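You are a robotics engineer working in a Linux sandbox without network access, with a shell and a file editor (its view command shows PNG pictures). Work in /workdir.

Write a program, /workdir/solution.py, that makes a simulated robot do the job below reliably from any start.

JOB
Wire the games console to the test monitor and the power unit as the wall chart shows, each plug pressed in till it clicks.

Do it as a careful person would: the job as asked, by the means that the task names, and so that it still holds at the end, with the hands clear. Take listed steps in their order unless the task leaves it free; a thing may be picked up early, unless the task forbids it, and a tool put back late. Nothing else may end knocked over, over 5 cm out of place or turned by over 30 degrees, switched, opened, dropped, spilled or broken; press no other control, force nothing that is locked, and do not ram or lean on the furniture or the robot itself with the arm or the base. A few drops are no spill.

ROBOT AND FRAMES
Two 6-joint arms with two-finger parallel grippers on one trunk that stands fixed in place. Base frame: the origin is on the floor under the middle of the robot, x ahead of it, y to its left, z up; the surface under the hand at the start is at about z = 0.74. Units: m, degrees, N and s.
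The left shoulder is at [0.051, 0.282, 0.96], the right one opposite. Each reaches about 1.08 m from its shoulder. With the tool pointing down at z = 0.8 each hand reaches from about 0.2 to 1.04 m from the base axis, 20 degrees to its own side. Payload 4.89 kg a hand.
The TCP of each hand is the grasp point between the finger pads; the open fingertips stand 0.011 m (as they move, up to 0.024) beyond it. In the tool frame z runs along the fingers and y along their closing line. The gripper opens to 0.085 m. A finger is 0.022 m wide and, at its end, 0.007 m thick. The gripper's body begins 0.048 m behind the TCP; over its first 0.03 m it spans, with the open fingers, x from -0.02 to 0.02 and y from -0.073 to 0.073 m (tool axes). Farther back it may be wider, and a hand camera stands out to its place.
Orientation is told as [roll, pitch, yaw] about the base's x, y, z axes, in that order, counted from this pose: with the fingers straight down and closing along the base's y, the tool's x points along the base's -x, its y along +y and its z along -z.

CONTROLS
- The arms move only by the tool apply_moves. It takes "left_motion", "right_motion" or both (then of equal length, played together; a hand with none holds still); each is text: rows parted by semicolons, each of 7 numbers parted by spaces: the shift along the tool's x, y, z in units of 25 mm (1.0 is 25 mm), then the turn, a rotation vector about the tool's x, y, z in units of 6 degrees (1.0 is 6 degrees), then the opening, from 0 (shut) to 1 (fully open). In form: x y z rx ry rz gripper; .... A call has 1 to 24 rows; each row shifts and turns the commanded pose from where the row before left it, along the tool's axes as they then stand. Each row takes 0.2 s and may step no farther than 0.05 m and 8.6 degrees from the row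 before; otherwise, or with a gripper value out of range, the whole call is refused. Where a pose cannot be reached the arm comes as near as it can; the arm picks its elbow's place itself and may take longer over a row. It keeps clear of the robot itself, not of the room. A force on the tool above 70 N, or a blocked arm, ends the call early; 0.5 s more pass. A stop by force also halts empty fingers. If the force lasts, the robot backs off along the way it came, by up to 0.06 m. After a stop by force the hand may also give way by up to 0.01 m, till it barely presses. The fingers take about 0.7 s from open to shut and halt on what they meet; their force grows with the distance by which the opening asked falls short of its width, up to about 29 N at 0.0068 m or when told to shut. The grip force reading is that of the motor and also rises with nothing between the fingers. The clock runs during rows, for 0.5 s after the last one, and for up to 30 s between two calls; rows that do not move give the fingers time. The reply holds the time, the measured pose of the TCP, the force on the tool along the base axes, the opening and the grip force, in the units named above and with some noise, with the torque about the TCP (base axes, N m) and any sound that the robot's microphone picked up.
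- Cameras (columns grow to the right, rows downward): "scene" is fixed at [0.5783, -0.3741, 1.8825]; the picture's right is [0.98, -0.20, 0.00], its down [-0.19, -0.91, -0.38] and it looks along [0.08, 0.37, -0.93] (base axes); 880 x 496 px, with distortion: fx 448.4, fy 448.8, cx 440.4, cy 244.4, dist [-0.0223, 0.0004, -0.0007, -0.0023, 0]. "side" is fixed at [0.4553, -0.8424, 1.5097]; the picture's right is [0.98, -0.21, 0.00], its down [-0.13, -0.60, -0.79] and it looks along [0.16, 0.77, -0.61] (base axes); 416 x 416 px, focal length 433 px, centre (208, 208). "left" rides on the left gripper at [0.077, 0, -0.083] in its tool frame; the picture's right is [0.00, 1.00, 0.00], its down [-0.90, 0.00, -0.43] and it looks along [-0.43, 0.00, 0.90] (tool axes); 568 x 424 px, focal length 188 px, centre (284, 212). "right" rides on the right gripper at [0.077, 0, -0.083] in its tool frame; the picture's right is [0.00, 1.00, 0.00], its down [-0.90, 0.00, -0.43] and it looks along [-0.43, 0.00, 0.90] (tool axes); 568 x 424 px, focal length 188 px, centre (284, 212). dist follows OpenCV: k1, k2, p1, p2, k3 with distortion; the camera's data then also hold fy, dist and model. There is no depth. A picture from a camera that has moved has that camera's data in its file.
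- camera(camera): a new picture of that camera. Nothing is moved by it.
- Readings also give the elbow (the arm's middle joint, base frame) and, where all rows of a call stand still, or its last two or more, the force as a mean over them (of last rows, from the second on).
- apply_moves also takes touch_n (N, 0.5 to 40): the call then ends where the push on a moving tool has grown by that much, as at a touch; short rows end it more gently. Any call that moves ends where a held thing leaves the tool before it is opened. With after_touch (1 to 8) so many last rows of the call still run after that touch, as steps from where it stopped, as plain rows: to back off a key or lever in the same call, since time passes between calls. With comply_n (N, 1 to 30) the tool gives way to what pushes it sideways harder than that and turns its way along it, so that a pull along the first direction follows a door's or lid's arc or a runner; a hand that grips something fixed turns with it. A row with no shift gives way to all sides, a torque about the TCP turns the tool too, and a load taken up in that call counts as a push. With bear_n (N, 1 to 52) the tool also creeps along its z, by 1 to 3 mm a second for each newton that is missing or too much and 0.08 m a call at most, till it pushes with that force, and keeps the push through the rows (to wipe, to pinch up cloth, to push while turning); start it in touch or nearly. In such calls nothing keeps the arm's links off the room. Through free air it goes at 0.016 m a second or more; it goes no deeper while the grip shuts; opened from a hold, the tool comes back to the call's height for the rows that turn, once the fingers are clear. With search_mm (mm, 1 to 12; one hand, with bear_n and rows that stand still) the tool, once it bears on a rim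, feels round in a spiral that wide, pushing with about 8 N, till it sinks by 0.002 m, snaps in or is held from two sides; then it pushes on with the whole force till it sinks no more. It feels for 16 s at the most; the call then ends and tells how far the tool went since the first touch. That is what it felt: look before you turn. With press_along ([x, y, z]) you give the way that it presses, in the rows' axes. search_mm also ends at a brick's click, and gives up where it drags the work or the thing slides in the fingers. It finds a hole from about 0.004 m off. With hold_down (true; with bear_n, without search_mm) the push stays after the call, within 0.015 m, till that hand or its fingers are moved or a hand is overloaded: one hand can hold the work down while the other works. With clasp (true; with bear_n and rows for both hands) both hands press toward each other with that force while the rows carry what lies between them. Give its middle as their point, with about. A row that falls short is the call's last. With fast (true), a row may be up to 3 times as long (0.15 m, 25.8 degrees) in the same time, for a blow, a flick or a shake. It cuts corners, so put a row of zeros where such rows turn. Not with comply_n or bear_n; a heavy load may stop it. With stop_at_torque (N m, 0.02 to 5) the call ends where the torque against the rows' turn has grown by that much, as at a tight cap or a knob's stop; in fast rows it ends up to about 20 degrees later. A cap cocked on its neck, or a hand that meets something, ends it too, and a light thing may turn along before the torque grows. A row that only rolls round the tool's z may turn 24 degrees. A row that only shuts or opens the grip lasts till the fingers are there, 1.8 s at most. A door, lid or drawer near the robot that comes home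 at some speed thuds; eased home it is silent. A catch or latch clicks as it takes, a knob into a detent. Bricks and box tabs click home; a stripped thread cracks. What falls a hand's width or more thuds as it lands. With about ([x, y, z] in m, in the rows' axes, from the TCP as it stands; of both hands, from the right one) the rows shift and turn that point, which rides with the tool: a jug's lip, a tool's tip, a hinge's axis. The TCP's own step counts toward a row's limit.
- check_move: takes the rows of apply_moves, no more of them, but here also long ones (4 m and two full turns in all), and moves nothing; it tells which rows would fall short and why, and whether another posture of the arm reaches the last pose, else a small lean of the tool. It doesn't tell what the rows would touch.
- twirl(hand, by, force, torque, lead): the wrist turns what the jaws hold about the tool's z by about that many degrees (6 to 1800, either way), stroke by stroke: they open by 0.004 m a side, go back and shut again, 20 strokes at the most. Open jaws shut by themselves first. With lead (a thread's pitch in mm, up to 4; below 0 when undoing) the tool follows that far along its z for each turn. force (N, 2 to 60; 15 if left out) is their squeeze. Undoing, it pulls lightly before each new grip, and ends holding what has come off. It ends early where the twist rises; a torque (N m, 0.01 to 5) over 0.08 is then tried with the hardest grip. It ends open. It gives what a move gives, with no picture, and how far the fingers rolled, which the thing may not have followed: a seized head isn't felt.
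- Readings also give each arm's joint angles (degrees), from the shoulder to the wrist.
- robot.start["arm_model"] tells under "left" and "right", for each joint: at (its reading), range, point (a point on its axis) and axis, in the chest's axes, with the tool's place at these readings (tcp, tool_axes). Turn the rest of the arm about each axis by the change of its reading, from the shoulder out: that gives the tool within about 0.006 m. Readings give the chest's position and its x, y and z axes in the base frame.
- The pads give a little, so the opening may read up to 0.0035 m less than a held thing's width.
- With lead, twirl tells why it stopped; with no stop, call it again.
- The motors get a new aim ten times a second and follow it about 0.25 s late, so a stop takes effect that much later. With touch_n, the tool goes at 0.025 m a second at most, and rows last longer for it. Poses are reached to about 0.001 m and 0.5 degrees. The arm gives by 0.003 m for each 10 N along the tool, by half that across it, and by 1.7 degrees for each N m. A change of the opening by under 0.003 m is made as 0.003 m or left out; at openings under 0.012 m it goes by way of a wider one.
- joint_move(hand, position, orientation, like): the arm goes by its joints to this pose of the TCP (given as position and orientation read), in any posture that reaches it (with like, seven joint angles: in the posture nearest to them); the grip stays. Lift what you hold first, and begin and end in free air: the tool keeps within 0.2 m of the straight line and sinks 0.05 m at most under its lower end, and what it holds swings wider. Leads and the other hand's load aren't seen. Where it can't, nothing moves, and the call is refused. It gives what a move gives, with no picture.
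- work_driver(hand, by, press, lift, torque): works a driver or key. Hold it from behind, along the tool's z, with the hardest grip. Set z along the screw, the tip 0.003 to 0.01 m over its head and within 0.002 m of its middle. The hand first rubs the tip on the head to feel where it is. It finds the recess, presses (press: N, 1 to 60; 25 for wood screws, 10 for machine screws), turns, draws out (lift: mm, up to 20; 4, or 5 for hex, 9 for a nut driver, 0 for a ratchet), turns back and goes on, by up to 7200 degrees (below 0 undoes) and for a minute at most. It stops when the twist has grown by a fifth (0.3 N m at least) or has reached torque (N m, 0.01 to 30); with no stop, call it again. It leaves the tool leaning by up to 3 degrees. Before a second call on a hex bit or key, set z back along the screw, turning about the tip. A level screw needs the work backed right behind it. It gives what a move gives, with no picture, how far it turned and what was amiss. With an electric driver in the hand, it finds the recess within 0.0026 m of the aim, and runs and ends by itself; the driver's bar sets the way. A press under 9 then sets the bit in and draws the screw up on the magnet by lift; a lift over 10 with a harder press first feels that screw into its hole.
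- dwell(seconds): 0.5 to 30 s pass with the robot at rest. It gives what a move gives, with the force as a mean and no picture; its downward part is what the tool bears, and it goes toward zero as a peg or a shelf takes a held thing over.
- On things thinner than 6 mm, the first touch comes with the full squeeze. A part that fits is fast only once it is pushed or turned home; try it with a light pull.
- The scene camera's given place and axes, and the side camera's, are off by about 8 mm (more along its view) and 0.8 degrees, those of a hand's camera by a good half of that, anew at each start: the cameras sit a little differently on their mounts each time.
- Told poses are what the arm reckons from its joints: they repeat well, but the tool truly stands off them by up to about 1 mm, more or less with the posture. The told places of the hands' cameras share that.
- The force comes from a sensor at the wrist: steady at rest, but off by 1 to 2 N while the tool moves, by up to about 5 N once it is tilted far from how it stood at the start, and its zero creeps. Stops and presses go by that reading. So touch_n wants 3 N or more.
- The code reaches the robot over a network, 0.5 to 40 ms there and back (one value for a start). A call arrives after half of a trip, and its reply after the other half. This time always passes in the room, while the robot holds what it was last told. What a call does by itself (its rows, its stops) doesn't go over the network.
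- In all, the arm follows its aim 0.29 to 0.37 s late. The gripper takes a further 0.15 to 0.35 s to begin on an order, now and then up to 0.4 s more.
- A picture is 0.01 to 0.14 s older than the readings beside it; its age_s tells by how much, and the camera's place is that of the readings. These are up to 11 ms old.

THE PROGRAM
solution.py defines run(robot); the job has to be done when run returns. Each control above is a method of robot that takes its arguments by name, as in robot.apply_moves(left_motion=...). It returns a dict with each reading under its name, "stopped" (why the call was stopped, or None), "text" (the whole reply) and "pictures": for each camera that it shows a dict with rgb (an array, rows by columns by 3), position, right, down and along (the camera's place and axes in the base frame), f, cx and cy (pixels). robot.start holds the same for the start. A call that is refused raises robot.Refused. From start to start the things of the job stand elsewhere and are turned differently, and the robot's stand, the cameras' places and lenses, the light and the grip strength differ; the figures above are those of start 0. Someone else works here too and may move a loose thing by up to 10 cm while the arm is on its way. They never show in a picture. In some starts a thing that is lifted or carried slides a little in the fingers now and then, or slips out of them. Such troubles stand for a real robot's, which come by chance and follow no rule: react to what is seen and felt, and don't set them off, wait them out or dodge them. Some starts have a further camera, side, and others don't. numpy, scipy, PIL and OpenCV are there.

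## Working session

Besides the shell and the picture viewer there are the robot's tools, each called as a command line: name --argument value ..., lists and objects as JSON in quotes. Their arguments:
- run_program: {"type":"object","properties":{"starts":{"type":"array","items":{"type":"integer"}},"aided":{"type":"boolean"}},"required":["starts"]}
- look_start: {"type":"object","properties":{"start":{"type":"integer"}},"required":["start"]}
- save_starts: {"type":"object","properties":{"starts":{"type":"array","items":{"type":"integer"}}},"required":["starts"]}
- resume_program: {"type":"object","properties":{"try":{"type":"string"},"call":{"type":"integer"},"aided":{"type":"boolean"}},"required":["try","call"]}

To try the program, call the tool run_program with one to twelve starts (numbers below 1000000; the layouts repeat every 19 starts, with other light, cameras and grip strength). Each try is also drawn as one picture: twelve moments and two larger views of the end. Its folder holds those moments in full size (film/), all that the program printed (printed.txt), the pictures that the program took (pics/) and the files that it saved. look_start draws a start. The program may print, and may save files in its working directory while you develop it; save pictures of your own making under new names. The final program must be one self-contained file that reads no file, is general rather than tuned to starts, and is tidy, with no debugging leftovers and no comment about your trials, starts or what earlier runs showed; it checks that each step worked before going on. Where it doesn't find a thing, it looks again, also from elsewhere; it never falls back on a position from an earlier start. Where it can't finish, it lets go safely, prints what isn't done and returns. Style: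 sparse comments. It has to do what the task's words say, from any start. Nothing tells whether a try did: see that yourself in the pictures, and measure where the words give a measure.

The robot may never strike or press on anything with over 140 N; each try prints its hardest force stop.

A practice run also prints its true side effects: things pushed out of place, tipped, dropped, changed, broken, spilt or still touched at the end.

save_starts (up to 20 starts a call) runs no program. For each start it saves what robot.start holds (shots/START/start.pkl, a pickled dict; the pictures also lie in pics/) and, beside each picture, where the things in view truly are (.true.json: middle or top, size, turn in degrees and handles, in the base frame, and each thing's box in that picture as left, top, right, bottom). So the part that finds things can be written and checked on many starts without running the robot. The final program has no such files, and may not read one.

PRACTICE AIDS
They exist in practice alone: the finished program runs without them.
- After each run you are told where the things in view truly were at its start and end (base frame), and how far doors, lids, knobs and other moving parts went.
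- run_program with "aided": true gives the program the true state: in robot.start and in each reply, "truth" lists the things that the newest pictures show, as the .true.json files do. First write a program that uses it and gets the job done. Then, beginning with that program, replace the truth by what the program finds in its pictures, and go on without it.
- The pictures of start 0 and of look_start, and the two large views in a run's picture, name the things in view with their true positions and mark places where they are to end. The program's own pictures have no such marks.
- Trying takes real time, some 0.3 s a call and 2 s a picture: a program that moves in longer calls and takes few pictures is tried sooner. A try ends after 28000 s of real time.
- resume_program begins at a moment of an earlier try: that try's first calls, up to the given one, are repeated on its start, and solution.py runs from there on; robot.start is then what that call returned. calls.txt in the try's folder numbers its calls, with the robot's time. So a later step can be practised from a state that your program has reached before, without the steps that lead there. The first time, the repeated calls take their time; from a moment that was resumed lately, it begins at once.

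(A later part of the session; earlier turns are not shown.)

```bash
cd /workdir && cat src/b_units.py
```

```text
SOCKET_HEIGHT = 0.038
RINGS = {"yellow": (200, 165, 30), "white": (205, 205, 200), "red": (170, 40, 38), "grey": (115, 118, 125)}
HOLE_RADIUS = {"yellow": 0.0045, "white": 0.0045, "red": 0.0045, "grey": 0.003}
RING_RADIUS = 0.01
# Per unit: width, panel colour, and the sockets (label, colour, place from the middle to the right).
UNITS = {
    "console": (0.26, (170, 166, 155), [("VIDEO", "yellow", -0.093), ("L", "white", -0.051),
                                        ("R", "red", -0.009), ("9 V", "grey", 0.0918)]),
    "monitor": (0.22, (52, 53, 55), [("VIDEO", "yellow", -0.078), ("L", "white", -0.036),
                                     ("R", "red", 0.006), ("12 V", "grey", 0.076)]),
    "power unit": (0.15, (40, 80, 115), [("9 V", "grey", -0.036), ("12 V", "grey", 0.036)]),
}


def normalised(rows):
    rows = rows - rows.mean(-1, keepdims=True)
    return rows / np.sqrt((rows ** 2).sum(-1, keepdims=True) + 25.0 * rows.shape[-1])


def socket_pattern():
    """Sample places round a socket's middle (across, up) and their kinds: hole, ring, panel."""
    def circle(radius, degrees):
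        return [(radius * np.cos(a), radius * np.sin(a)) for a in np.radians(degrees)]
    hole, ring = circle(0.001, range(0, 360, 120)), circle(0.007, range(0, 360, 45))
    panel = circle(0.015, (-30, 0, 25, 155, 180, 210)) + circle(0.022, (-15, 10, 170, 195))
    return np.array(hole + ring + panel), np.repeat([0, 1, 2], [len(hole), len(ring), len(panel)])


def search_units(view, names, height, low, high, cell=0.002):
    """Best (score, front middle, yaw) of each unit between two corners, by its row of sockets."""
    xs, ys = np.arange(low[0], high[0], cell), np.arange(low[1], high[1], cell)
    grid = np.stack([*np.meshgrid(xs, ys, indexing="ij"), np.full((len(xs), len(ys)), height)], -1)
    places, kinds = socket_pattern()
    samples = [view.sample(grid + (0, -across, up)) for across, up in places]
    seen = np.all([s[1] for s in samples], 0)
    colours = normalised(np.concatenate([s[0] for s in samples], -1))
    found = {}
    for name in names:
        _, panel, sockets = UNITS[name]
        maps = {}
        for colour in {s[1] for s in sockets}:
            model = np.array([(25, 25, 25), RINGS[colour], panel], np.float32)[kinds]
            maps[colour] = ndimage.maximum_filter(colours @ normalised(model.ravel()) * seen, (3, 1))
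        best = (-1.0, None, None)
        for yaw in np.arange(-30, 31, 2.0):
            total = sum(ndimage.shift(maps[colour], np.round(-place * heading(yaw - 90)[:2] / cell), order=0)
                        for _, colour, place in sockets) / len(sockets)
            peak = np.unravel_index(np.argmax(total), total.shape)
            if total[peak] > best[0]:
                best = (float(total[peak]), grid[peak].copy(), yaw)
        found[name] = best
    return found


def find_socket(view, guess, yaw, panel, colour, reach, cell=0.0005):
    """The pixel of a socket's middle near a guess, or None."""
    half, slack = int(0.0125 / cell), int(reach / cell)
    steps = np.arange(-half - slack, half + slack + 1) * cell
    across = heading(yaw - 90)
    patch, seen = view.sample(guess + steps[None, :, None] * across - steps[:, None, None] * UP)
    inner = steps[slack:-slack]
    radius = np.hypot(inner[:, None], inner[None, :])
    kinds = (radius > HOLE_RADIUS[colour]).astype(int) + (radius > RING_RADIUS)
    model = np.array([(25, 25, 25), RINGS[colour], panel], np.float32)[kinds]
    pixel = np.linalg.norm(guess - view.position) / view.f
    model = cv2.GaussianBlur(model, (0, 0), 0.7 * pixel / cell)
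    mask = np.repeat((radius < 0.0125)[..., None], 3, -1).astype(np.float32)
    score = np.nan_to_num(cv2.matchTemplate(patch, model, cv2.TM_CCOEFF_NORMED, mask=mask), posinf=0)
    row, column = np.unravel_index(np.argmax(score), score.shape)
    if score[row, column] < 0.75 or min(row, column) < 1 or max(row, column) >= 2 * slack:
        return None
    if seen[row:row + len(inner), column:column + len(inner)].mean() < 0.8:
        return None
    down, right = row - slack + vertex(score[row - 1:row + 2, column]), column - slack + vertex(score[row, column - 1:column + 2])
    return view.project(guess + right * cell * across - down * cell * UP)


def vertex(three):
    return 0.5 * (three[0] - three[2]) / min(three[0] - 2 * three[1] + three[2], -1e-9)


class Unit:
    """A box on the bench: the middle of its front at socket height, and the way its plugs go in."""

    def __init__(self, name, front, yaw):
        self.name, self.front, self.yaw = name, np.array(front, float), float(yaw)
        self.width, self.panel, sockets = UNITS[name]
        self.sockets = {label: (colour, place) for label, colour, place in sockets}
        self.seated = {}  # For each socket that has its plug: whether it clicked.
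        self.backed = False

    def free(self):
        return [label for label in self.sockets if label not in self.seated]

    def socket(self, label):
        return self.front + self.sockets[label][1] * heading(self.yaw - 90)

    def distance(self, points):
        """How far points stand from the unit, seen from above."""
        offset = points - self.front
        return np.hypot(np.maximum(-offset @ heading(self.yaw), 0),
                        np.maximum(np.abs(offset @ heading(self.yaw + 90)) - self.width / 2, 0))

    def sightings(self, view, reach, labels):
        found = {label: find_socket(view, self.socket(label), self.yaw, self.panel, self.sockets[label][0], reach) for label in labels}
        return {label: pixel for label, pixel in found.items() if pixel is not None}

    def refit(self, view, label=None):
        """Corrects the unit's pose by its free sockets, if the wanted one, or else any, is seen."""
        places = {name: view.on_level(pixel, self.front[2]) for name, pixel in self.sightings(view, 0.014, self.free()).items()}
        # A socket could be mistaken for another of its colour, so those have to be seen together.
        colours = {self.sockets[name][0] for name in [*places, label] if name}
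        if not places or any(name not in places and self.sockets[name][0] in colours for name in self.free()):
            return False
        first, *_, last = list(places) * 2
        span = places[first] - places[last]
        if np.linalg.norm(span) > 0.06:
            self.yaw = float(np.degrees(np.arctan2(-span[0], span[1])))
        self.front = self.front + np.mean([places[name] - self.socket(name) for name in ([label] if label else places)], 0)
        return True

    def seek(self, view, reach=0.12):
        """Finds the unit afresh within reach of its known place."""
        corner = np.array([reach + 0.05, reach + self.width / 2, 0])
        score, front, yaw = search_units(view, [self.name], self.front[2], self.front - corner, self.front + corner)[self.name]
        note("seek", self.name, score, front - self.front, yaw)
        if score < 0.75 - 0.25 * len(self.seated) / len(self.sockets):
            return False
        self.front, self.yaw = front, float(yaw)
        return self.refit(view)


def adjust(units, sightings):
    """Fits a camera's mount and the units' poses to sightings (picture, unit's name, label, pixel)."""
    names = sorted({s[1] for s in sightings})

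    def unpack(values):
        return {name: Unit(name, [*pose[:2], values[6]], pose[2] * 100) for name, pose in zip(names, values[7:].reshape(-1, 3))}

    def residuals(values):
        fitted = unpack(values)
        views = {id(p): View(p, values[:6]) for p in {id(s[0]): s[0] for s in sightings}.values()}
        errors = [views[id(p)].project(fitted[name].socket(label)) - pixel for p, name, label, pixel in sightings]
        return np.concatenate([*errors, values[:3] / 0.02, values[3:6] / 0.04])

    start = np.concatenate([np.zeros(6), [units[names[0]].front[2]],
                            *[[*units[name].front[:2], units[name].yaw / 100] for name in names]])
    fit = optimize.least_squares(residuals, start, loss="soft_l1", f_scale=0.4, x_scale=0.01)
    return fit.x[:6], unpack(fit.x), float(np.median(np.abs(fit.fun[:-6])))


def calibrate(units, pictures):
    """A camera's mount, the units' poses and the misfit in pixels, from several pictures of the sockets."""
    mount, units, misfit = np.zeros(6), dict(units), np.inf
    for reach in (0.03, 0.012, 0.005):
        sightings = [(picture, name, label, pixel) for picture in pictures for name, unit in units.items()
                     if np.linalg.norm(unit.front - picture["position"]) < 0.45
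                     for label, pixel in unit.sightings(View(picture, mount), reach, unit.sockets).items()]
        if len(sightings) < 10:
            return mount, units, np.inf
        mount, fitted, misfit = adjust(units, sightings)
        units.update(fitted)
    if len({id(s[0]) for s in sightings}) < 4:
        misfit = np.inf
    return mount, units, misfit
```

```bash
cd /workdir && cut -c1-220 src/c_plugs.py
```

```text
COLOURS = ("yellow", "white", "red", "grey")
PLUG_RADIUS = 0.006
CELL = 0.001
BENCH_DEPTH, BENCH_REACH = 0.35, 0.55
# From the middle of a plug's body: its half length, the end of the strain relief, the end of the metal tip.
BODY, RELIEF, NOSE = 0.0135, -0.022, 0.022
GRIP_BACK = 0.005
# What tells a plug: the mean of a layer over a stretch along it and a band on both sides (cells),
# with its weight for a coloured, a white and a grey plug. With ODDS they add up to log odds.
LAYERS = ("own", "light", "blue", "glint", "other", "steps", "sides")
CUES = (
    ("own", (-38, 15), (0, 2), (12.1, 8.6, 7.4)), ("own", (-26, -22), (4, 5), (-5.6, -3.8, -3.9)),
    ("own", (-26, 10), (8, 10), (-4.6, -6.6, -0.2)), ("own", (-12, -6), (4, 5), (2.4, -0.4, 4.2)),
    ("own", (6, 15), (4, 5), (9.9, 3.5, 7.0)), ("own", (15, 18), (2, 8), (-5.0, -1.2, -7.7)),
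    ("own", (18, 24), (2, 5), (-2.7, -5.0, -2.2)), ("blue", (-15, 12), (0, 4), (2.3, 0.8, 6.0)),
    ("blue", (-12, 15), (5, 8), (-10.3, -3.0, -0.8)), ("blue", (-6, 18), (8, 14), (-3.5, 2.4, -8.3)),
    ("blue", (15, 35), (0, 2), (5.0, 2.6, -4.0)), ("glint", (-12, 0), (0, 2), (-0.8, -9.6, 8.2)),
    ("other", (6, 21), (5, 10), (5.5, -2.4, -13.9)), ("steps", (-6, 6), (4, 5), (-3.3, -4.4, -18.1)),
    ("steps", (6, 10), (0, 4), (0.8, -7.6, -19.9)), ("steps", (6, 10), (2, 5), (-1.9, -6.9, -19.3)),
    ("steps", (12, 15), (4, 5), (-9.1, 1.3, 10.4)), ("sides", (-38, -26), (0, 2), (2.3, 2.3, 8.3)),
    ("sides", (18, 21), (0, 4), (6.0, 5.0, 8.1)), ("sides", (24, 35), (0, 4), (-1.5, -10.8, -11.8)),
)
ODDS = (-21.4, -15.2, -13.3)
SURE = 1.5
# The rims that show on a held plug: place along it, radius, and how much a brighter, darker or tinted front side counts.
RIMS = ((RELIEF, 0.0027, (11, -2, 2)), (-BODY, 0.0057, (0, 10, -6)), (BODY - 0.004, 0.0057, (-2, -2, -3)),
        (BODY, 0.0057, (5, 11, 8)), (NOSE, None, (10, 10, 1)))


class Plug:
    """A loose plug: the middle of its body, the way its tip points and, for a grey one, its lead's voltage."""

    def __init__(self, colour, middle, yaw, score, lead=None):
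        self.colour, self.middle, self.yaw, self.score, self.lead = colour, middle, yaw, score, lead

    def apart(self, other):
        return float(np.linalg.norm((self.middle - other.middle)[:2]))

    def side(self):
        return 1 if heading(self.yaw)[1] > 0 else -1


def plug_model(colour):
    """The cues as one weight for each cell and layer, the rows running from the cord to the tip; and the odds without them."""
    kind = {"white": 1, "grey": 2}.get(colour, 0)
    along, across = np.mgrid[-38:35, -13:14]
    model = np.zeros((*along.shape, len(LAYERS)), np.float32)
    for layer, (first, last), (inner, outer), weights in CUES:
        cells = (along >= first) & (along < last) & (np.abs(across) >= inner) & (np.abs(across) < outer)
        model[cells, LAYERS.index(layer)] += weights[kind] / cells.sum()
    return model, ODDS[kind]


def tones_of(colours):
    """Brightness, blueness and redness, on a scale where light and colour cast only add."""
    logs = np.log(colours + 8)
    return np.stack([logs.mean(-1), logs[..., 2] - logs[..., :2].mean(-1), logs[..., 0] - logs[..., 1]], -1)


def disc(size):
    return cv2.getStructuringElement(cv2.MORPH_ELLIPSE, (size, size))


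def ridges(light, width):
    return cv2.morphologyEx(light.astype(np.float32), cv2.MORPH_TOPHAT, disc(width))


def level_grid(low, high, cell):
    cells = np.mgrid[:int((high[0] - low[0]) / cell), :int((high[1] - low[1]) / cell), :1]
    return np.array([low[0], low[1], TABLE + PLUG_RADIUS]) + np.moveaxis(cells[..., 0], 0, -1) * cell


class Plan:
    """A picture laid flat on the bench, as one map for each colour of lead."""

    def __init__(self, view, centre, half, bench):
        points = level_grid(centre[:2] - half, centre[:2] + half, CELL)
        self.view, self.low = view, points[0, 0]
        colours, self.seen = view.sample(points)
        self.seen &= (points[..., 0] > bench.rail - BENCH_DEPTH + 0.004) & (points[..., 0] < bench.rail + 0.05)
        self.seen &= np.abs(points[..., 1] - bench.middle) < BENCH_REACH
        for unit in bench.units.values():
            self.seen &= unit.distance(points) > 0.002
        top, shown = view.sample(level_grid((bench.rail - 0.33, bench.middle - 0.39), (bench.rail - 0.03, bench.middle + 0.39), 0.01))
        self.tones = tones_of(colours) - np.median(tones_of(top[shown] if shown.any() else colours[0]), 0)
        self.tones -= self.side_tables()
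        self.tones -= self.bare_bench()
        light, blue, red = np.moveaxis(self.tones, -1, 0)
        # On an overexposed bench a white lead shows only between its own shadows.
        glare = np.clip((tones_of(colours)[..., 0] - light - np.log(220)) / 0.1, 0, 1.5)
        white = (light + glare * ridges(light, 17)) / 0.2
        yellow, scarlet = np.clip((-blue - red) / 0.8, 0, 1), np.clip((red + 0.3 * blue) / 0.8, 0, 1)
        tinted = np.clip(3 * (yellow + scarlet), 0, 1)
        grey = 0.6 * np.clip(blue / 0.07, 0, 1.2) * np.clip(-light / 0.1, 0, 1) + 0.4 * np.clip(-light / 0.3, 0, 1)
        self.maps = {"yellow": yellow, "red": scarlet, "white": np.clip(white, -1, 1.3) * (1 - tinted) - tinted,
                     "grey": grey * (1 - tinted) * np.clip((light + 1.2) / 0.4, 0, 1)}
        self.maps = {colour: (values * self.seen).astype(np.float32) for colour, values in self.maps.items()}
        masks = {"yellow": yellow > 0.5, "red": scarlet > 0.5, "grey": cv2.GaussianBlur(self.maps["grey"], (0, 0), 1) > 0.55,
                 "white": (self.maps["white"] > 0.2) & ((ridges(light, 11) > 0.14) | (light > 0.14))}
        self.masks = {colour: ndimage.binary_opening(mask & self.seen, np.ones((2, 2))) for colour, mask in masks.items()}
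        self.anything = np.any(list(self.masks.values()), 0)
        for colour, values in self.maps.items():
            hidden = ndimage.binary_dilation(self.foreign(colour))
            self.maps[colour] = np.where(hidden, cv2.morphologyEx(values, cv2.MORPH_CLOSE, disc(11)), values)

    def foreign(self, colour):
        return np.any([mask for other, mask in self.masks.items() if other != colour], 0)

    def side_tables(self):
        """The tint that the tables beside the bench add to each cell."""
        ground = ndimage.median_filter(cv2.resize(self.tones, None, fx=0.2, fy=0.2, interpolation=cv2.INTER_AREA), (9, 9, 1))
        tinted = (np.linalg.norm(ground[..., 1:], axis=-1) > 0.2) & (ground[..., 1] < 0.2)
        tinted = ndimage.binary_erosion(tinted, iterations=2, border_value=1)
        if not tinted.any():
            return 0.0
        away, nearest = ndimage.distance_transform_edt(~tinted, return_indices=True)
        ground = cv2.resize(ground[tuple(nearest)] * (away < 6)[..., None], self.seen.shape[::-1], interpolation=cv2.INTER_NEAREST)
        own = np.linalg.norm((self.tones - ground)[..., 1:], axis=-1) / np.maximum(np.linalg.norm(ground[..., 1:], axis=-1), 0.2)
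        return ground * np.clip(1.25 - 1.6 * own, 0, 1)[..., None]

    def bare_bench(self):
        """The bench's own tones under the leads; wide things of other tones are taken out of seen."""
        small = cv2.resize(self.tones, None, fx=0.2, fy=0.2, interpolation=cv2.INTER_AREA)
        neutral = (np.abs(small[..., 1:]).max(-1) < 0.12) & (np.abs(small[..., 0]) < 0.9)
        bench = ndimage.binary_closing(np.pad(neutral, 4, "edge"), iterations=4)[4:-4, 4:-4]
        size = self.seen.shape[::-1]
        self.seen &= cv2.resize(bench.astype(np.uint8), size, interpolation=cv2.INTER_NEAREST) > 0
        bare = neutral & (cv2.resize(self.seen.astype(np.float32), neutral.shape[::-1], interpolation=cv2.INTER_AREA) > 0.9)
        weights = bare.astype(np.float32)
        for _ in range(3):
            total = cv2.GaussianBlur(weights, (0, 0), 4)[..., None]
            smooth = cv2.GaussianBlur(small * weights[..., None], (0, 0), 4) / (total + 1e-4)
            weights = bare * np.exp(-(((small - smooth) / (0.2, 0.03, 0.03)) ** 2).sum(-1)).astype(np.float32)
        return cv2.resize(smooth.astype(np.float32), size)

    def patch(self, values, middle, yaw, rows, columns):
        """A map cut out round a place, its rows running along yaw."""
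        forward, left = heading(yaw)[1::-1], heading(yaw + 90)[1::-1]
        origin = (middle - self.low)[1::-1] / CELL + rows[0] * forward + columns[0] * left
        return cv2.warpAffine(values, np.stack([left, forward, origin], 1), (columns[1] - columns[0] + 1, rows[1] - rows[0] + 1),
                              flags=cv2.INTER_LINEAR | cv2.WARP_INVERSE_MAP)

    def match(self, colour, layers, model, middle, yaw, slack):
        """The likeliest plug of that yaw within some cells of a place."""
        patch = self.patch(layers, middle, yaw, (-38 - slack, 34 + slack), (-13 - slack, 13 + slack))
        edges = np.sqrt(np.abs(np.gradient(patch[..., LAYERS.index("light")])))
        scores = cv2.matchTemplate(np.dstack([patch, *edges]), model[0], cv2.TM_CCORR) + model[1]
        row, column = np.unravel_index(np.argmax(scores), scores.shape)
        shift = (row - slack) * heading(yaw) + (column - slack) * heading(yaw + 90)
        return Plug(colour, middle + shift * CELL, wrap(yaw), float(scores[row, column]))

    def around(self, values, plug, along, across):
        """A map between two places along a plug and to both sides of it, in cells."""
        return self.patch(np.ascontiguousarray(values, np.float32), plug.middle, plug.yaw, along, (-across, across))

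    def shows(self, plug, cord=24):
        return self.around(self.seen, plug, (-cord, 22), 7).mean() > 0.92

    def plugs(self, colour, least):
        """The plugs of one colour, the surest first."""
        light = cv2.GaussianBlur(np.clip(self.tones[..., 0], -1.2, 0.5), (0, 0), 0.6)
        layers = np.dstack([self.maps[colour], light, np.clip(self.tones[..., 1] / 0.1, -1, 1.5), np.sqrt(ridges(light, 7)),
                            self.foreign(colour)]).astype(np.float32) * self.seen[..., None]
        match = functools.partial(self.match, colour, layers, plug_model(colour))
        thick = cv2.GaussianBlur(np.maximum(self.maps[colour], 0), (0, 0), 4)
        peaks = np.argwhere((thick == ndimage.maximum_filter(thick, 11)) & (thick > 0.15))
        fits = []
        for peak in sorted(peaks, key=lambda p: -thick[tuple(p)])[:20]:
            rough = surest(match(self.low + np.append(peak, 0) * CELL, yaw, 11) for yaw in range(0, 360, 12))
            fits += [surest(match(fit.middle, fit.yaw + turn, 2) for turn in range(-6, 7, 2))[0] for fit in rough[:3] if fit.score > least - 4]
        found = []
        for plug in surest(fits):
            if plug.score > least and self.shows(plug) and not any(overlapping(plug, other) for other in found):
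                found.append(plug)
        return found

    def covered(self, plug):
        """Whether another lead runs over the plug."""
        return self.around(self.foreign(plug.colour), plug, (-17, 12), 3).sum() > 14

    def neighbours(self, plug):
        """How much of other leads lies in the fingers' way, on the plug's right and left."""
        beside = self.around(self.anything, plug, (-18, 10), 15).sum(0)
        near = self.around(self.foreign(plug.colour), plug, (-18, 10), 15).sum(0)
        return beside[:6].sum() + near[6:15].sum(), beside[-6:].sum() + near[16:-6].sum()

    def underfoot(self, plug, ahead):
        """How much lies where the fingers would come down, so far ahead of a plug's grip."""
        start = round((ahead - GRIP_BACK) / CELL)
        lying = self.around(self.anything, plug, (start - 13, start + 13), 20)
        return lying[:, :11].sum() + lying[:, -11:].sum()

    def overhang(self, colour, edge):
        """Where a cord of that colour runs over the bench's near edge, or None."""
        row = round((edge - self.low[0]) / CELL)
        mask = self.masks[colour]
        near = ndimage.maximum_filter(mask[row + 7], 31) * ndimage.uniform_filter(mask[row + 13].astype(float), 5)
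        return self.low + np.array([row + 13, np.argmax(near), 0]) * CELL if near.max() > 0.5 else None

    def cord(self, plug, step=0.005):
        """Places along a plug's cord, each with the way that leads back to the plug."""
        own, others = (cv2.GaussianBlur(mask.astype(np.float32), (0, 0), 1.5)
                       for mask in (self.masks[plug.colour], self.foreign(plug.colour)))
        spot, spots = Plug(plug.colour, plug.middle + RELIEF * heading(plug.yaw), plug.yaw, 0), []

        def support(turn):
            shown, hidden = (self.patch(values, spot.middle, spot.yaw + turn, (-32, -2), (0, 0))[::-1, 0] for values in (own, others))
            return shown[:15].mean() + min(hidden[:15].mean(), 0.7 * shown[15:].mean()) - abs(turn) / 400

        while len(spots) < 30:
            turn = max(range(-28, 29, 4), key=support)
            if support(turn) < 0.13:
                break
            spot = Plug(plug.colour, spot.middle - step * heading(spot.yaw + turn), spot.yaw + turn, 0)
            spots.append(spot)
        return spots

    def clutter(self, spot):
        """How much besides the cord itself lies where the fingers would pinch it."""
        others = self.around(self.anything | ~self.seen, spot, (-14, 14), 17)
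        others[:, 12:23] = self.around(self.foreign(spot.colour), spot, (-14, 14), 5)
        return others.sum()

    def room(self, points):
        """The distance from places to the nearest lead or edge."""
        free = ndimage.distance_transform_edt(np.pad(self.seen & ~self.anything, 1))[1:-1, 1:-1] * CELL
        return ndimage.map_coordinates(free, np.moveaxis((points - self.low)[..., :2] / CELL, -1, 0), order=0)


def surest(plugs):
    return sorted(plugs, key=lambda plug: -plug.score)


def overlapping(plug, other):
    offset = plug.middle - other.middle
    return abs(offset @ heading(other.yaw)) < 0.028 and abs(offset @ heading(other.yaw + 90)) < 0.009


def match_up(old, new, reach):
    """Pairs of the same plugs in two lists, the nearest first; and what is left over of each list."""
    pairs, old, new = [], list(old), list(new)
    for a, b in sorted(((a, b) for a in old for b in new), key=lambda pair: pair[0].apart(pair[1])):
        if a in old and b in new and a.apart(b) < reach:
            pairs.append((a, b))
            old.remove(a)
            new.remove(b)
    return pairs, old, new


def held_pose(views, colour, drop):
    """The tip (tool axes) and the nose-down pitch of the plug in the fingers, by the rims of its parts."""
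    ahead, pitch = np.meshgrid(np.arange(-0.004, 0.0141, 0.00025), np.radians(np.arange(-16, 27)), indexing="ij")
    zero = np.zeros_like(pitch)
    along, top = np.stack([-np.cos(pitch), zero, np.sin(pitch)], -1), np.stack([-np.sin(pitch), zero, -np.cos(pitch)], -1)
    middle = np.stack([-ahead, zero, drop - 0.009 * np.abs(np.sin(pitch))], -1)
    arc = np.radians(np.arange(-40, 41, 10))[:, None, None, None]
    # A plug that was taken from the bare bench is most likely level.
    score = -470 * np.abs(ahead - 0.0035) - (21 if drop < 0.021 else 4) * np.abs(pitch)
    for place, radius, weights in RIMS:
        rim = middle + place * along + (radius or HOLE_RADIUS[colour] - 0.0004) * (np.cos(arc) * top + np.sin(arc) * (0, 1, 0))
        for view in views:
            before, behind = (np.log(view.sample(view.tcp + (rim + (shift, 0, 0)).reshape(len(arc), -1, 3) @ view.tool.T)[0] + 20)
                              for shift in (-0.0006, 0.0006))
            step = (before - behind).mean(0).reshape(*pitch.shape, 3)
            light, tint = step.mean(-1), step.std(-1) * np.sqrt(3)
            score = score + np.sqrt(np.stack([light, -light, tint], -1).clip(0)) @ weights / len(views)
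    best = np.unravel_index(np.argmax(score), score.shape)
    return middle[best] + NOSE * along[best], float(np.degrees(pitch[best]))
```

```bash
cd /workdir && sed -n 1,340p src/d_job.py
```

```text
TRAVEL_HEIGHT = 0.105
MARGIN = 0.08
LEAD_LENGTH = 0.515
UNIT_HEIGHT = 0.066
# The ajar gripper's half sizes along the tool's x and y, and the height over its fingertips.
GRIPPER_SHAPE = ((0.011, 0.018, 0), (0.012, 0.025, 0.005), (0.014, 0.025, 0.04), (0.02, 0.044, 0.047),
                 (0.02, 0.049, 0.057), (0.02, 0.053, 0.066), (0.02, 0.058, 0.08))
PHONO = ("VIDEO", "L", "R")
SUPPLIED = {"9 V": "console", "12 V": "monitor"}
OTHER_SUPPLY = {"9 V": "12 V", "12 V": "9 V"}
PASSES, TIME_LIMIT = 4, 3000


class Bench:
    def __init__(self, robot):
        self.arms = {name: Arm(robot, name) for name in HANDS}
        self.units, self.loose, self.duds = {}, [], []
        self.middle, self.rail = -0.07, np.inf
        self.parked = set()
        self.least_odds = -2.5

    def rise(self, arm, height=TRAVEL_HEIGHT):
        if arm.position[2] < TABLE + height - 0.002:
            arm.move([*arm.position[:2], TABLE + height])

    def park(self, arm):
        if arm.name not in self.parked:
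            self.rise(arm, 0.15)
            arm.move([0.5, self.middle + SIDE[arm.name] * 0.55, TABLE + 0.26], [0, 0, 0])
            self.parked.add(arm.name)

    def use(self, name):
        """That arm, with the other one out of its way."""
        self.park(self.arms[HANDS[name == "left"]])
        self.parked.discard(name)
        return self.arms[name]

    def seats(self, *outs):
        """Places so far out in front of the sockets that have their plugs."""
        return [unit.socket(label) - out * heading(unit.yaw) for unit in self.units.values() for label in unit.seated for out in outs]

    def find_units(self):
        best = {}
        self.parked.clear()
        for back, aside, pitch in ((0.42, 0.2, -42), (0.5, 0.3, -36), (0.36, 0.25, -48)):
            for arm in self.arms.values():
                arm.aim(np.array([back, self.middle + SIDE[arm.name] * aside, TABLE + 0.26]), [0, pitch, 0])
            for arm in self.arms.values():
                for name, fit in search_units(arm.look(), UNITS, TABLE + SOCKET_HEIGHT, (0.55, -0.75), (1.1, 0.55)).items():
                    best[name] = max(best.get(name, fit), fit, key=lambda f: f[0])
            note("units", best)
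            if min(fit[0] for fit in best.values()) > 0.75:
                self.units = {name: Unit(name, *fit[1:]) for name, fit in best.items()}
                console, power = self.units["console"], self.units["power unit"]
                self.middle = (console.front[1] + console.width / 2 + power.front[1] - power.width / 2) / 2
                return True
        return False

    def calibrate(self, arm, names):
        """Finds how the hand's camera sits, and measures the units with it."""
        target, pictures = np.mean([self.units[name].front for name in names], 0), []
        for views in (((0.28, 0.12, 0, 0), (0.21, 0.14, 45, 30), (0.11, 0.17, 0, 0), (0.21, 0.14, -45, -30)),
                      ((0.18, 0.16, -25, -15), (0.24, 0.18, 0, 0), (0.18, 0.16, 25, 15))):
            for view in views:
                arm.face(target, *view)
                pictures.append(arm.look().picture)
            mount, units, misfit = calibrate(self.units, pictures)
            note("calibrated", arm.name, mount, misfit, {n: (units[n].front, units[n].yaw) for n in names})
            if misfit < 0.3:
                arm.mount = mount
                self.units.update({name: units[name] for name in names})
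                return True
        return False

    def locate(self, arm, unit):
        self.rise(arm)
        for back, up, yaw in ((0.14, 0.17, 0), (0.26, 0.2, 0), (0.18, 0.2, 25), (0.18, 0.2, -25)):
            arm.face(unit.front, back, up, yaw=yaw)
            view = arm.look()
            if unit.refit(view) or unit.seek(view):
                note("located", unit.name, unit.front, unit.yaw)
                return True
        return False

    def shove(self, arm, unit, place):
        """Pushes on a unit's front with the shut fingers till it stands still."""
        forward = heading(unit.yaw)
        spot = unit.front + place * heading(unit.yaw - 90) - 0.03 * forward + 0.019 * UP
        arm.move(spot + 0.075 * UP, [0, -15, unit.yaw], opening=0)
        arm.rest()
        if arm.move(spot, step=0.005, touch_n=5):
            firm = False
            while not firm and (arm.position - spot) @ forward < 0.17:
                before = arm.position
                arm.press(forward, 28, 2.4)
                firm = arm.reading("ft_force") @ forward < -25 or (arm.position - before) @ forward < 0.001
            slid = (arm.position - spot) @ forward - 0.014
            unit.front = unit.front + slid * (1 - abs(place) / unit.width) * forward
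            note("shoved", unit.name, place, slid)
            arm.ease(forward)
            arm.move(arm.position - 0.01 * forward)
        self.rise(arm)
        arm.opening = AJAR

    def back_up(self, unit):
        """Eases a unit square against the rail behind it, which takes the push of the plugs; false if it isn't found."""
        def nearest_arm(place):
            return self.use("left" if unit.front[1] - place > 0 else "right")

        def shoved(place):
            self.shove(nearest_arm(place), unit, place)
            return self.locate(nearest_arm(place), unit)

        gap = np.mean([place for _, place in unit.sockets.values()][-2:]) if unit.seated else 0.0
        found = self.locate(nearest_arm(gap), unit)
        if found and unit.front[0] < self.rail - 0.003:
            found = shoved(gap)
        if found and abs(unit.yaw) > 1.2:
            found = shoved(-np.sign(unit.yaw) * (unit.width / 2 - 0.013))
        unit.backed = found
        return found

    def study(self, view, centre, half, colours, expected=None):
        """Brings the list of loose plugs up to date from one picture."""
        plan = Plan(view, centre, half, self)
        seats = [view.on_level(view.project(seat), plan.low[2]) for seat in self.seats(BODY)]
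        found = [plug for colour in colours for plug in plan.plugs(colour, self.least_odds)
                 if all(np.linalg.norm(plug.middle - seat) > 0.015 for seat in seats)
                 and not any(dud.colour == colour and dud.apart(plug) < 0.015 and plug.score < SURE for dud in self.duds)]
        gone = [old for old in self.loose if old.colour in colours and (
            old is expected or plan.shows(old, 45)
            or any(new.colour == old.colour and overlapping(new, old) for new in found))]
        self.loose = [old for old in self.loose if old not in gone] + found
        pairs, lost, new = match_up(*([p for p in plugs if p.colour == "grey"] for plugs in (gone, found)), 0.025)
        if len(lost) == len(new):
            pairs += match_up(lost, new, 0.15)[0]
        for old, plug in pairs:
            plug.lead = old.lead
        note("found", [(p.colour[0] + (p.lead or ""), p.middle[:2].round(3), round(p.yaw), round(p.score, 2)) for p in found])
        return plan, found

    def survey(self, arm, aside, colours=COLOURS, height=0.3, back=0.18):
        """Looks down on a strip of the bench, so far to the left of its middle."""
        side = SIDE[arm.name]
        centre = np.array([self.rail - back, self.middle + aside, TABLE + height])
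        self.rise(arm)
        arm.aim(centre + (0, -0.02 * side, 0), [0, 0, 90 * side])
        return self.study(arm.look(), centre, np.array([0.25, 0.2]), colours)

    def wanted(self, colour=None, label=None):
        """How many sockets of a colour, or with a label, are still free."""
        return sum(unit.sockets[free][0] == colour or free == label for unit in self.units.values() for free in unit.free())

    def name_leads(self, plugs):
        """Names the other grey plugs: a lead has two ends, and they point to opposite sides."""
        for label, other in OTHER_SUPPLY.items():
            if sum(plug.lead == other for plug in plugs) == self.wanted(label=other):
                for plug in plugs:
                    plug.lead = plug.lead or label
        for plug in plugs:
            taken = {label for label, name in SUPPLIED.items() if label in self.units[name if plug.side() > 0 else "power unit"].seated}
            taken |= {other.lead for other in plugs if other.lead and other.side() == plug.side()}
            if plug.lead is None and len(taken) == 1:
                plug.lead = OTHER_SUPPLY[taken.pop()]

    def choose(self, colour, label, side, any_end=False):
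        """The loose plug for a socket: of those that may go there, the farthest to one side."""
        count = self.wanted(colour)
        plugs = sorted((p for p in self.loose if p.colour == colour), key=lambda p: (p.score < SURE, p.lead is None, -p.score))[:count]
        if colour == "grey":
            self.name_leads(plugs)
            own = [p for p in plugs if p.lead == label]
            if own or self.wanted(label=label) < 2 or side < 0:
                plugs, count = own, self.wanted(label=label)
            else:
                plugs = [p for p in plugs if p.lead is None]
        plug = max(plugs, key=lambda p: side * p.middle[1], default=None)
        all_known = sum(p.score > 0 for p in plugs) == count
        return plug if plug and (any_end or all_known or side * (plug.middle[1] - self.middle) > 0) else None

    def search(self, colour, label, side):
        """Looks the bench over till there is a plug for a socket."""
        views = [(side * aside, 0.3, 0.18) for aside in (0.29, 0.42, 0.1, -0.1, -0.29, -0.42)]
        views += [(side * aside, 0.24, back) for aside in (0.38, 0.22, 0.06, -0.1, -0.28) for back in (0.1, 0.27)]
        for aside, height, back in views:
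            if self.choose(colour, label, side):
                break
            self.survey(self.use("left" if aside > 0 else "right"), aside, [colour], height, back)
        return self.choose(colour, label, side, any_end=True)

    def look_at(self, arm, plug, aside=0.0):
        over = plug.middle + 0.02 * heading(plug.yaw) + aside * heading(plug.yaw + 90) + 0.1 * UP
        self.rise(arm)
        arm.move(over, [0, 0, arm.nearest_yaw(over, plug.yaw)], opening=AJAR)
        return arm.look()

    def inspect(self, arm, plug):
        """The plug as seen from close above, with the plan of that picture; or None."""
        for _ in range(3):
            plan, found = self.study(self.look_at(arm, plug), plug.middle, 0.17, COLOURS, plug)
            found = [p for p in found if p.colour == plug.colour]
            if not found:
                break
            plug, expected = min(found, key=plug.apart), plug
            if plug.apart(expected) < 0.02 and abs(wrap(plug.yaw - expected.yaw)) < 25:
                return plug, plan
        return None, None

    def overhung(self, arm, plug, plan):
        """Whether another lead lies or hangs over the plug; seen from its side, a hanging one covers it."""
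        right, left = plan.neighbours(plug)
        note("neighbours", round(right), round(left), "covered", plan.covered(plug))
        if plan.covered(plug):
            return True
        for amount, aside in ((right, -0.045), (left, 0.045)):
            if amount > 25:
                view = self.look_at(arm, plug, aside)
                if Plan(view, plug.middle, 0.09, self).covered(plug):
                    return True
        return False

    def clears(self, place, angles, opening=AJAR):
        """Whether the gripper, its fingertips at a place on the bench, keeps off the units and the seated plugs."""
        shape = np.array([(a * x, b * (y - (AJAR - opening) / 2), -z) for a in (-1, 0, 1) for b in (-1, 0, 1) for x, y, z in GRIPPER_SHAPE])
        points = np.append(place[:2], TABLE) + shape @ axes(angles).T
        points = points[points[:, 2] < TABLE + UNIT_HEIGHT + 0.003]
        low = points[points[:, 2] < TABLE + SOCKET_HEIGHT + 0.012]
        return (all(unit.distance(points).min() > 0.003 for unit in self.units.values())
                and all(np.linalg.norm((low - seat)[:, :2], axis=1).min() > 0.012 for seat in self.seats(0.005, 0.02, 0.035)))

    def lean(self, plug):
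        """The least roll with which the gripper gets at a plug, or None."""
        place = plug.middle - GRIP_BACK * heading(plug.yaw)
        return next((roll for roll in sorted(range(-16, 17, 4), key=abs) if self.clears(place, [roll, 0, plug.yaw])), None)

    def pinch(self, arm, place, yaw, roll, opening, run_up):
        """Comes down till the fingertips touch, slides back by run_up and shuts; gives the width, or infinity if blocked."""
        angles = [roll, 0, arm.nearest_yaw(place, yaw)]
        up, ahead = -axes(angles)[:, 2], run_up * heading(yaw)
        corner = (opening / 2 + 0.007) * np.sin(np.radians(abs(roll)))
        floor = np.append(place[:2], arm.table + PLUG_RADIUS) + (TIP + (corner - PLUG_RADIUS) / up[2]) * up
        arm.move(floor + ahead + 0.08 * up, angles, opening=opening)
        arm.rest()
        if arm.move(floor + ahead + 0.008 * up, angles, step=0.005, touch_n=5):
            arm.move(floor + ahead - 0.008 * up, step=0.002, touch_n=4)
        touch = (arm.position - floor - ahead) @ up
        if touch > 0.0055:
            note("blocked at", touch, run_up)
            return np.inf
        if abs(touch) < 0.0015 and not roll:
            arm.table += touch
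        goal = floor + (touch + (0.0015 if touch < 0.0015 and not roll else 0.0003)) * up
        arm.move(goal + ahead, angles)
        if run_up:
            arm.move(goal, step=0.004, touch_n=6)
        width = arm.grip(0)
        note("pinched", "roll", roll, "run %.2f touch %.4f width %.4f" % (run_up, touch, width), "table %.4f" % arm.table)
        return width

    def let_go(self, arm, opening=AJAR):
        arm.grip(opening)
        arm.move(arm.position - 0.02 * axes(arm.angles)[:, 2], step=0.008)
        self.rise(arm)
        arm.opening = AJAR

    def carry(self, arm, position, angles=None):
        """Moves the held lead; false if it caught on something or was lost."""
        arrived = arm.move(position, angles, step=0.02, touch_n=6)
        if not arrived:
            note("carry ended", (arm.reply["stopped"] or "")[20:90], arm.position - position, arm.reading("ft_force"), arm.reading("width"))
        return arrived and arm.holds()

    def take(self, arm, plug, plan, roll, sliding):
        """Picks a plug up, sliding in from its tip to push its neighbours away; gives how far its axis lies beyond the TCP, or None."""
        place, forward = plug.middle - GRIP_BACK * heading(plug.yaw), heading(plug.yaw)
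        runs = [run for run in (0.03, 0.04, 0.05, 0.06)
                if sliding and self.clears(place + run * forward, [roll, 0, plug.yaw]) and arm.reaches(place + run * forward + 0.1 * UP)]
        run_up = min(runs, key=lambda run: plan.underfoot(plug, run) + 1000 * run, default=0)
        narrow = roll or not sliding and max(plan.neighbours(plug)) > 25
        width = self.pinch(arm, place, plug.yaw, roll, 0.017 if narrow else AJAR, run_up)
        higher = arm.table + TIP + 0.0043 - arm.position[2]
        if 0.0129 < width < AJAR and higher > 0.001:
            # A cord beside the plug is in the jaws too: pinch above it.
            arm.grip(0.019)
            arm.move(arm.position + higher * UP)
            width = arm.grip(0)
            note("pinched higher", width)
        if not 0.0105 < width < 0.0129:
            self.let_go(arm)
            if width < 0.008 and plug.score < SURE:
                self.loose.remove(plug)
                self.duds.append(plug)
            return None
        self.loose.remove(plug)
        drop = (arm.position[2] - arm.table - PLUG_RADIUS) / np.cos(np.radians(roll))
        self.carry(arm, arm.position - 0.02 * heading(plug.yaw) + 0.004 * UP)
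        return drop

    def drag(self, arm, place, angles, shift):
        """Presses the shut fingertips on a cord and slides it over the bench."""
        floor = np.append(place[:2], arm.table) - TIP * axes(angles)[:, 2]
        arm.move(floor + 0.08 * UP, angles, opening=0)
        arm.rest()
        if arm.move(floor + 0.014 * UP, step=0.005, touch_n=5):
            arm.move(floor - 0.004 * UP, step=0.002, touch_n=3)
        pressed = arm.position[2] - floor[2] < 0.011
        note("on the cord", arm.position[2] - floor[2])
        if pressed:
            arm.smear(shift, 4)
        self.rise(arm)
        arm.opening = AJAR
        return pressed

    def pull_out(self, arm, plug, plan, buried):
        """Drags a plug that cannot be pinched into the open, by its cord."""
        holds = [(plan.clutter(spot) + (2 if buried else 10) * i + 5 * k, spot, spot.middle - (back, 0, 0), [0, pitch, yaw])
                 for i, spot in enumerate(plan.cord(plug)[2:])
                 for k, (pitch, yaw, back) in enumerate(((0, arm.nearest_yaw(spot.middle, spot.yaw), 0), (-10, 0, 0), (-10, 0, 0.006)))]
        holds = [hold for hold in holds if self.clears(*hold[2:], opening=0) and arm.reaches(hold[2] + TIP * UP, hold[3])]
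        if not holds:
            note("no place on the cord")
            return False
        _, spot, place, angles = min(holds, key=lambda hold: hold[0])
        note("pulling out", plug.colour, "at", spot.middle, angles, "of", len(holds), "buried", buried)
        away = max(0, 0.085 - min(unit.distance(end.middle) for unit in self.units.values() for end in (plug, spot)))
        shift = -(min(spot.apart(plug), 0.1) * buried + 0.012) * heading(spot.yaw) - (away, 0, 0)
        shift[0] = max(shift[0], self.rail - BENCH_DEPTH + MARGIN - spot.middle[0])
        if not self.drag(arm, place, angles, shift):
            return False
        plug.middle, plug.yaw = spot.middle + shift + spot.apart(plug) * heading(spot.yaw), spot.yaw
        return True

    def draw_in(self, colour, side):
        """Drags a lead that hangs over the bench's near edge back onto it."""
        for aside in (0.25 * side, 0, -0.25 * side):
            arm = self.use("left" if aside > 0 else "right")
            place = self.survey(arm, aside, [colour], 0.24, 0.3)[0].overhang(colour, self.rail - BENCH_DEPTH)
            note("overhang", colour, place)
```

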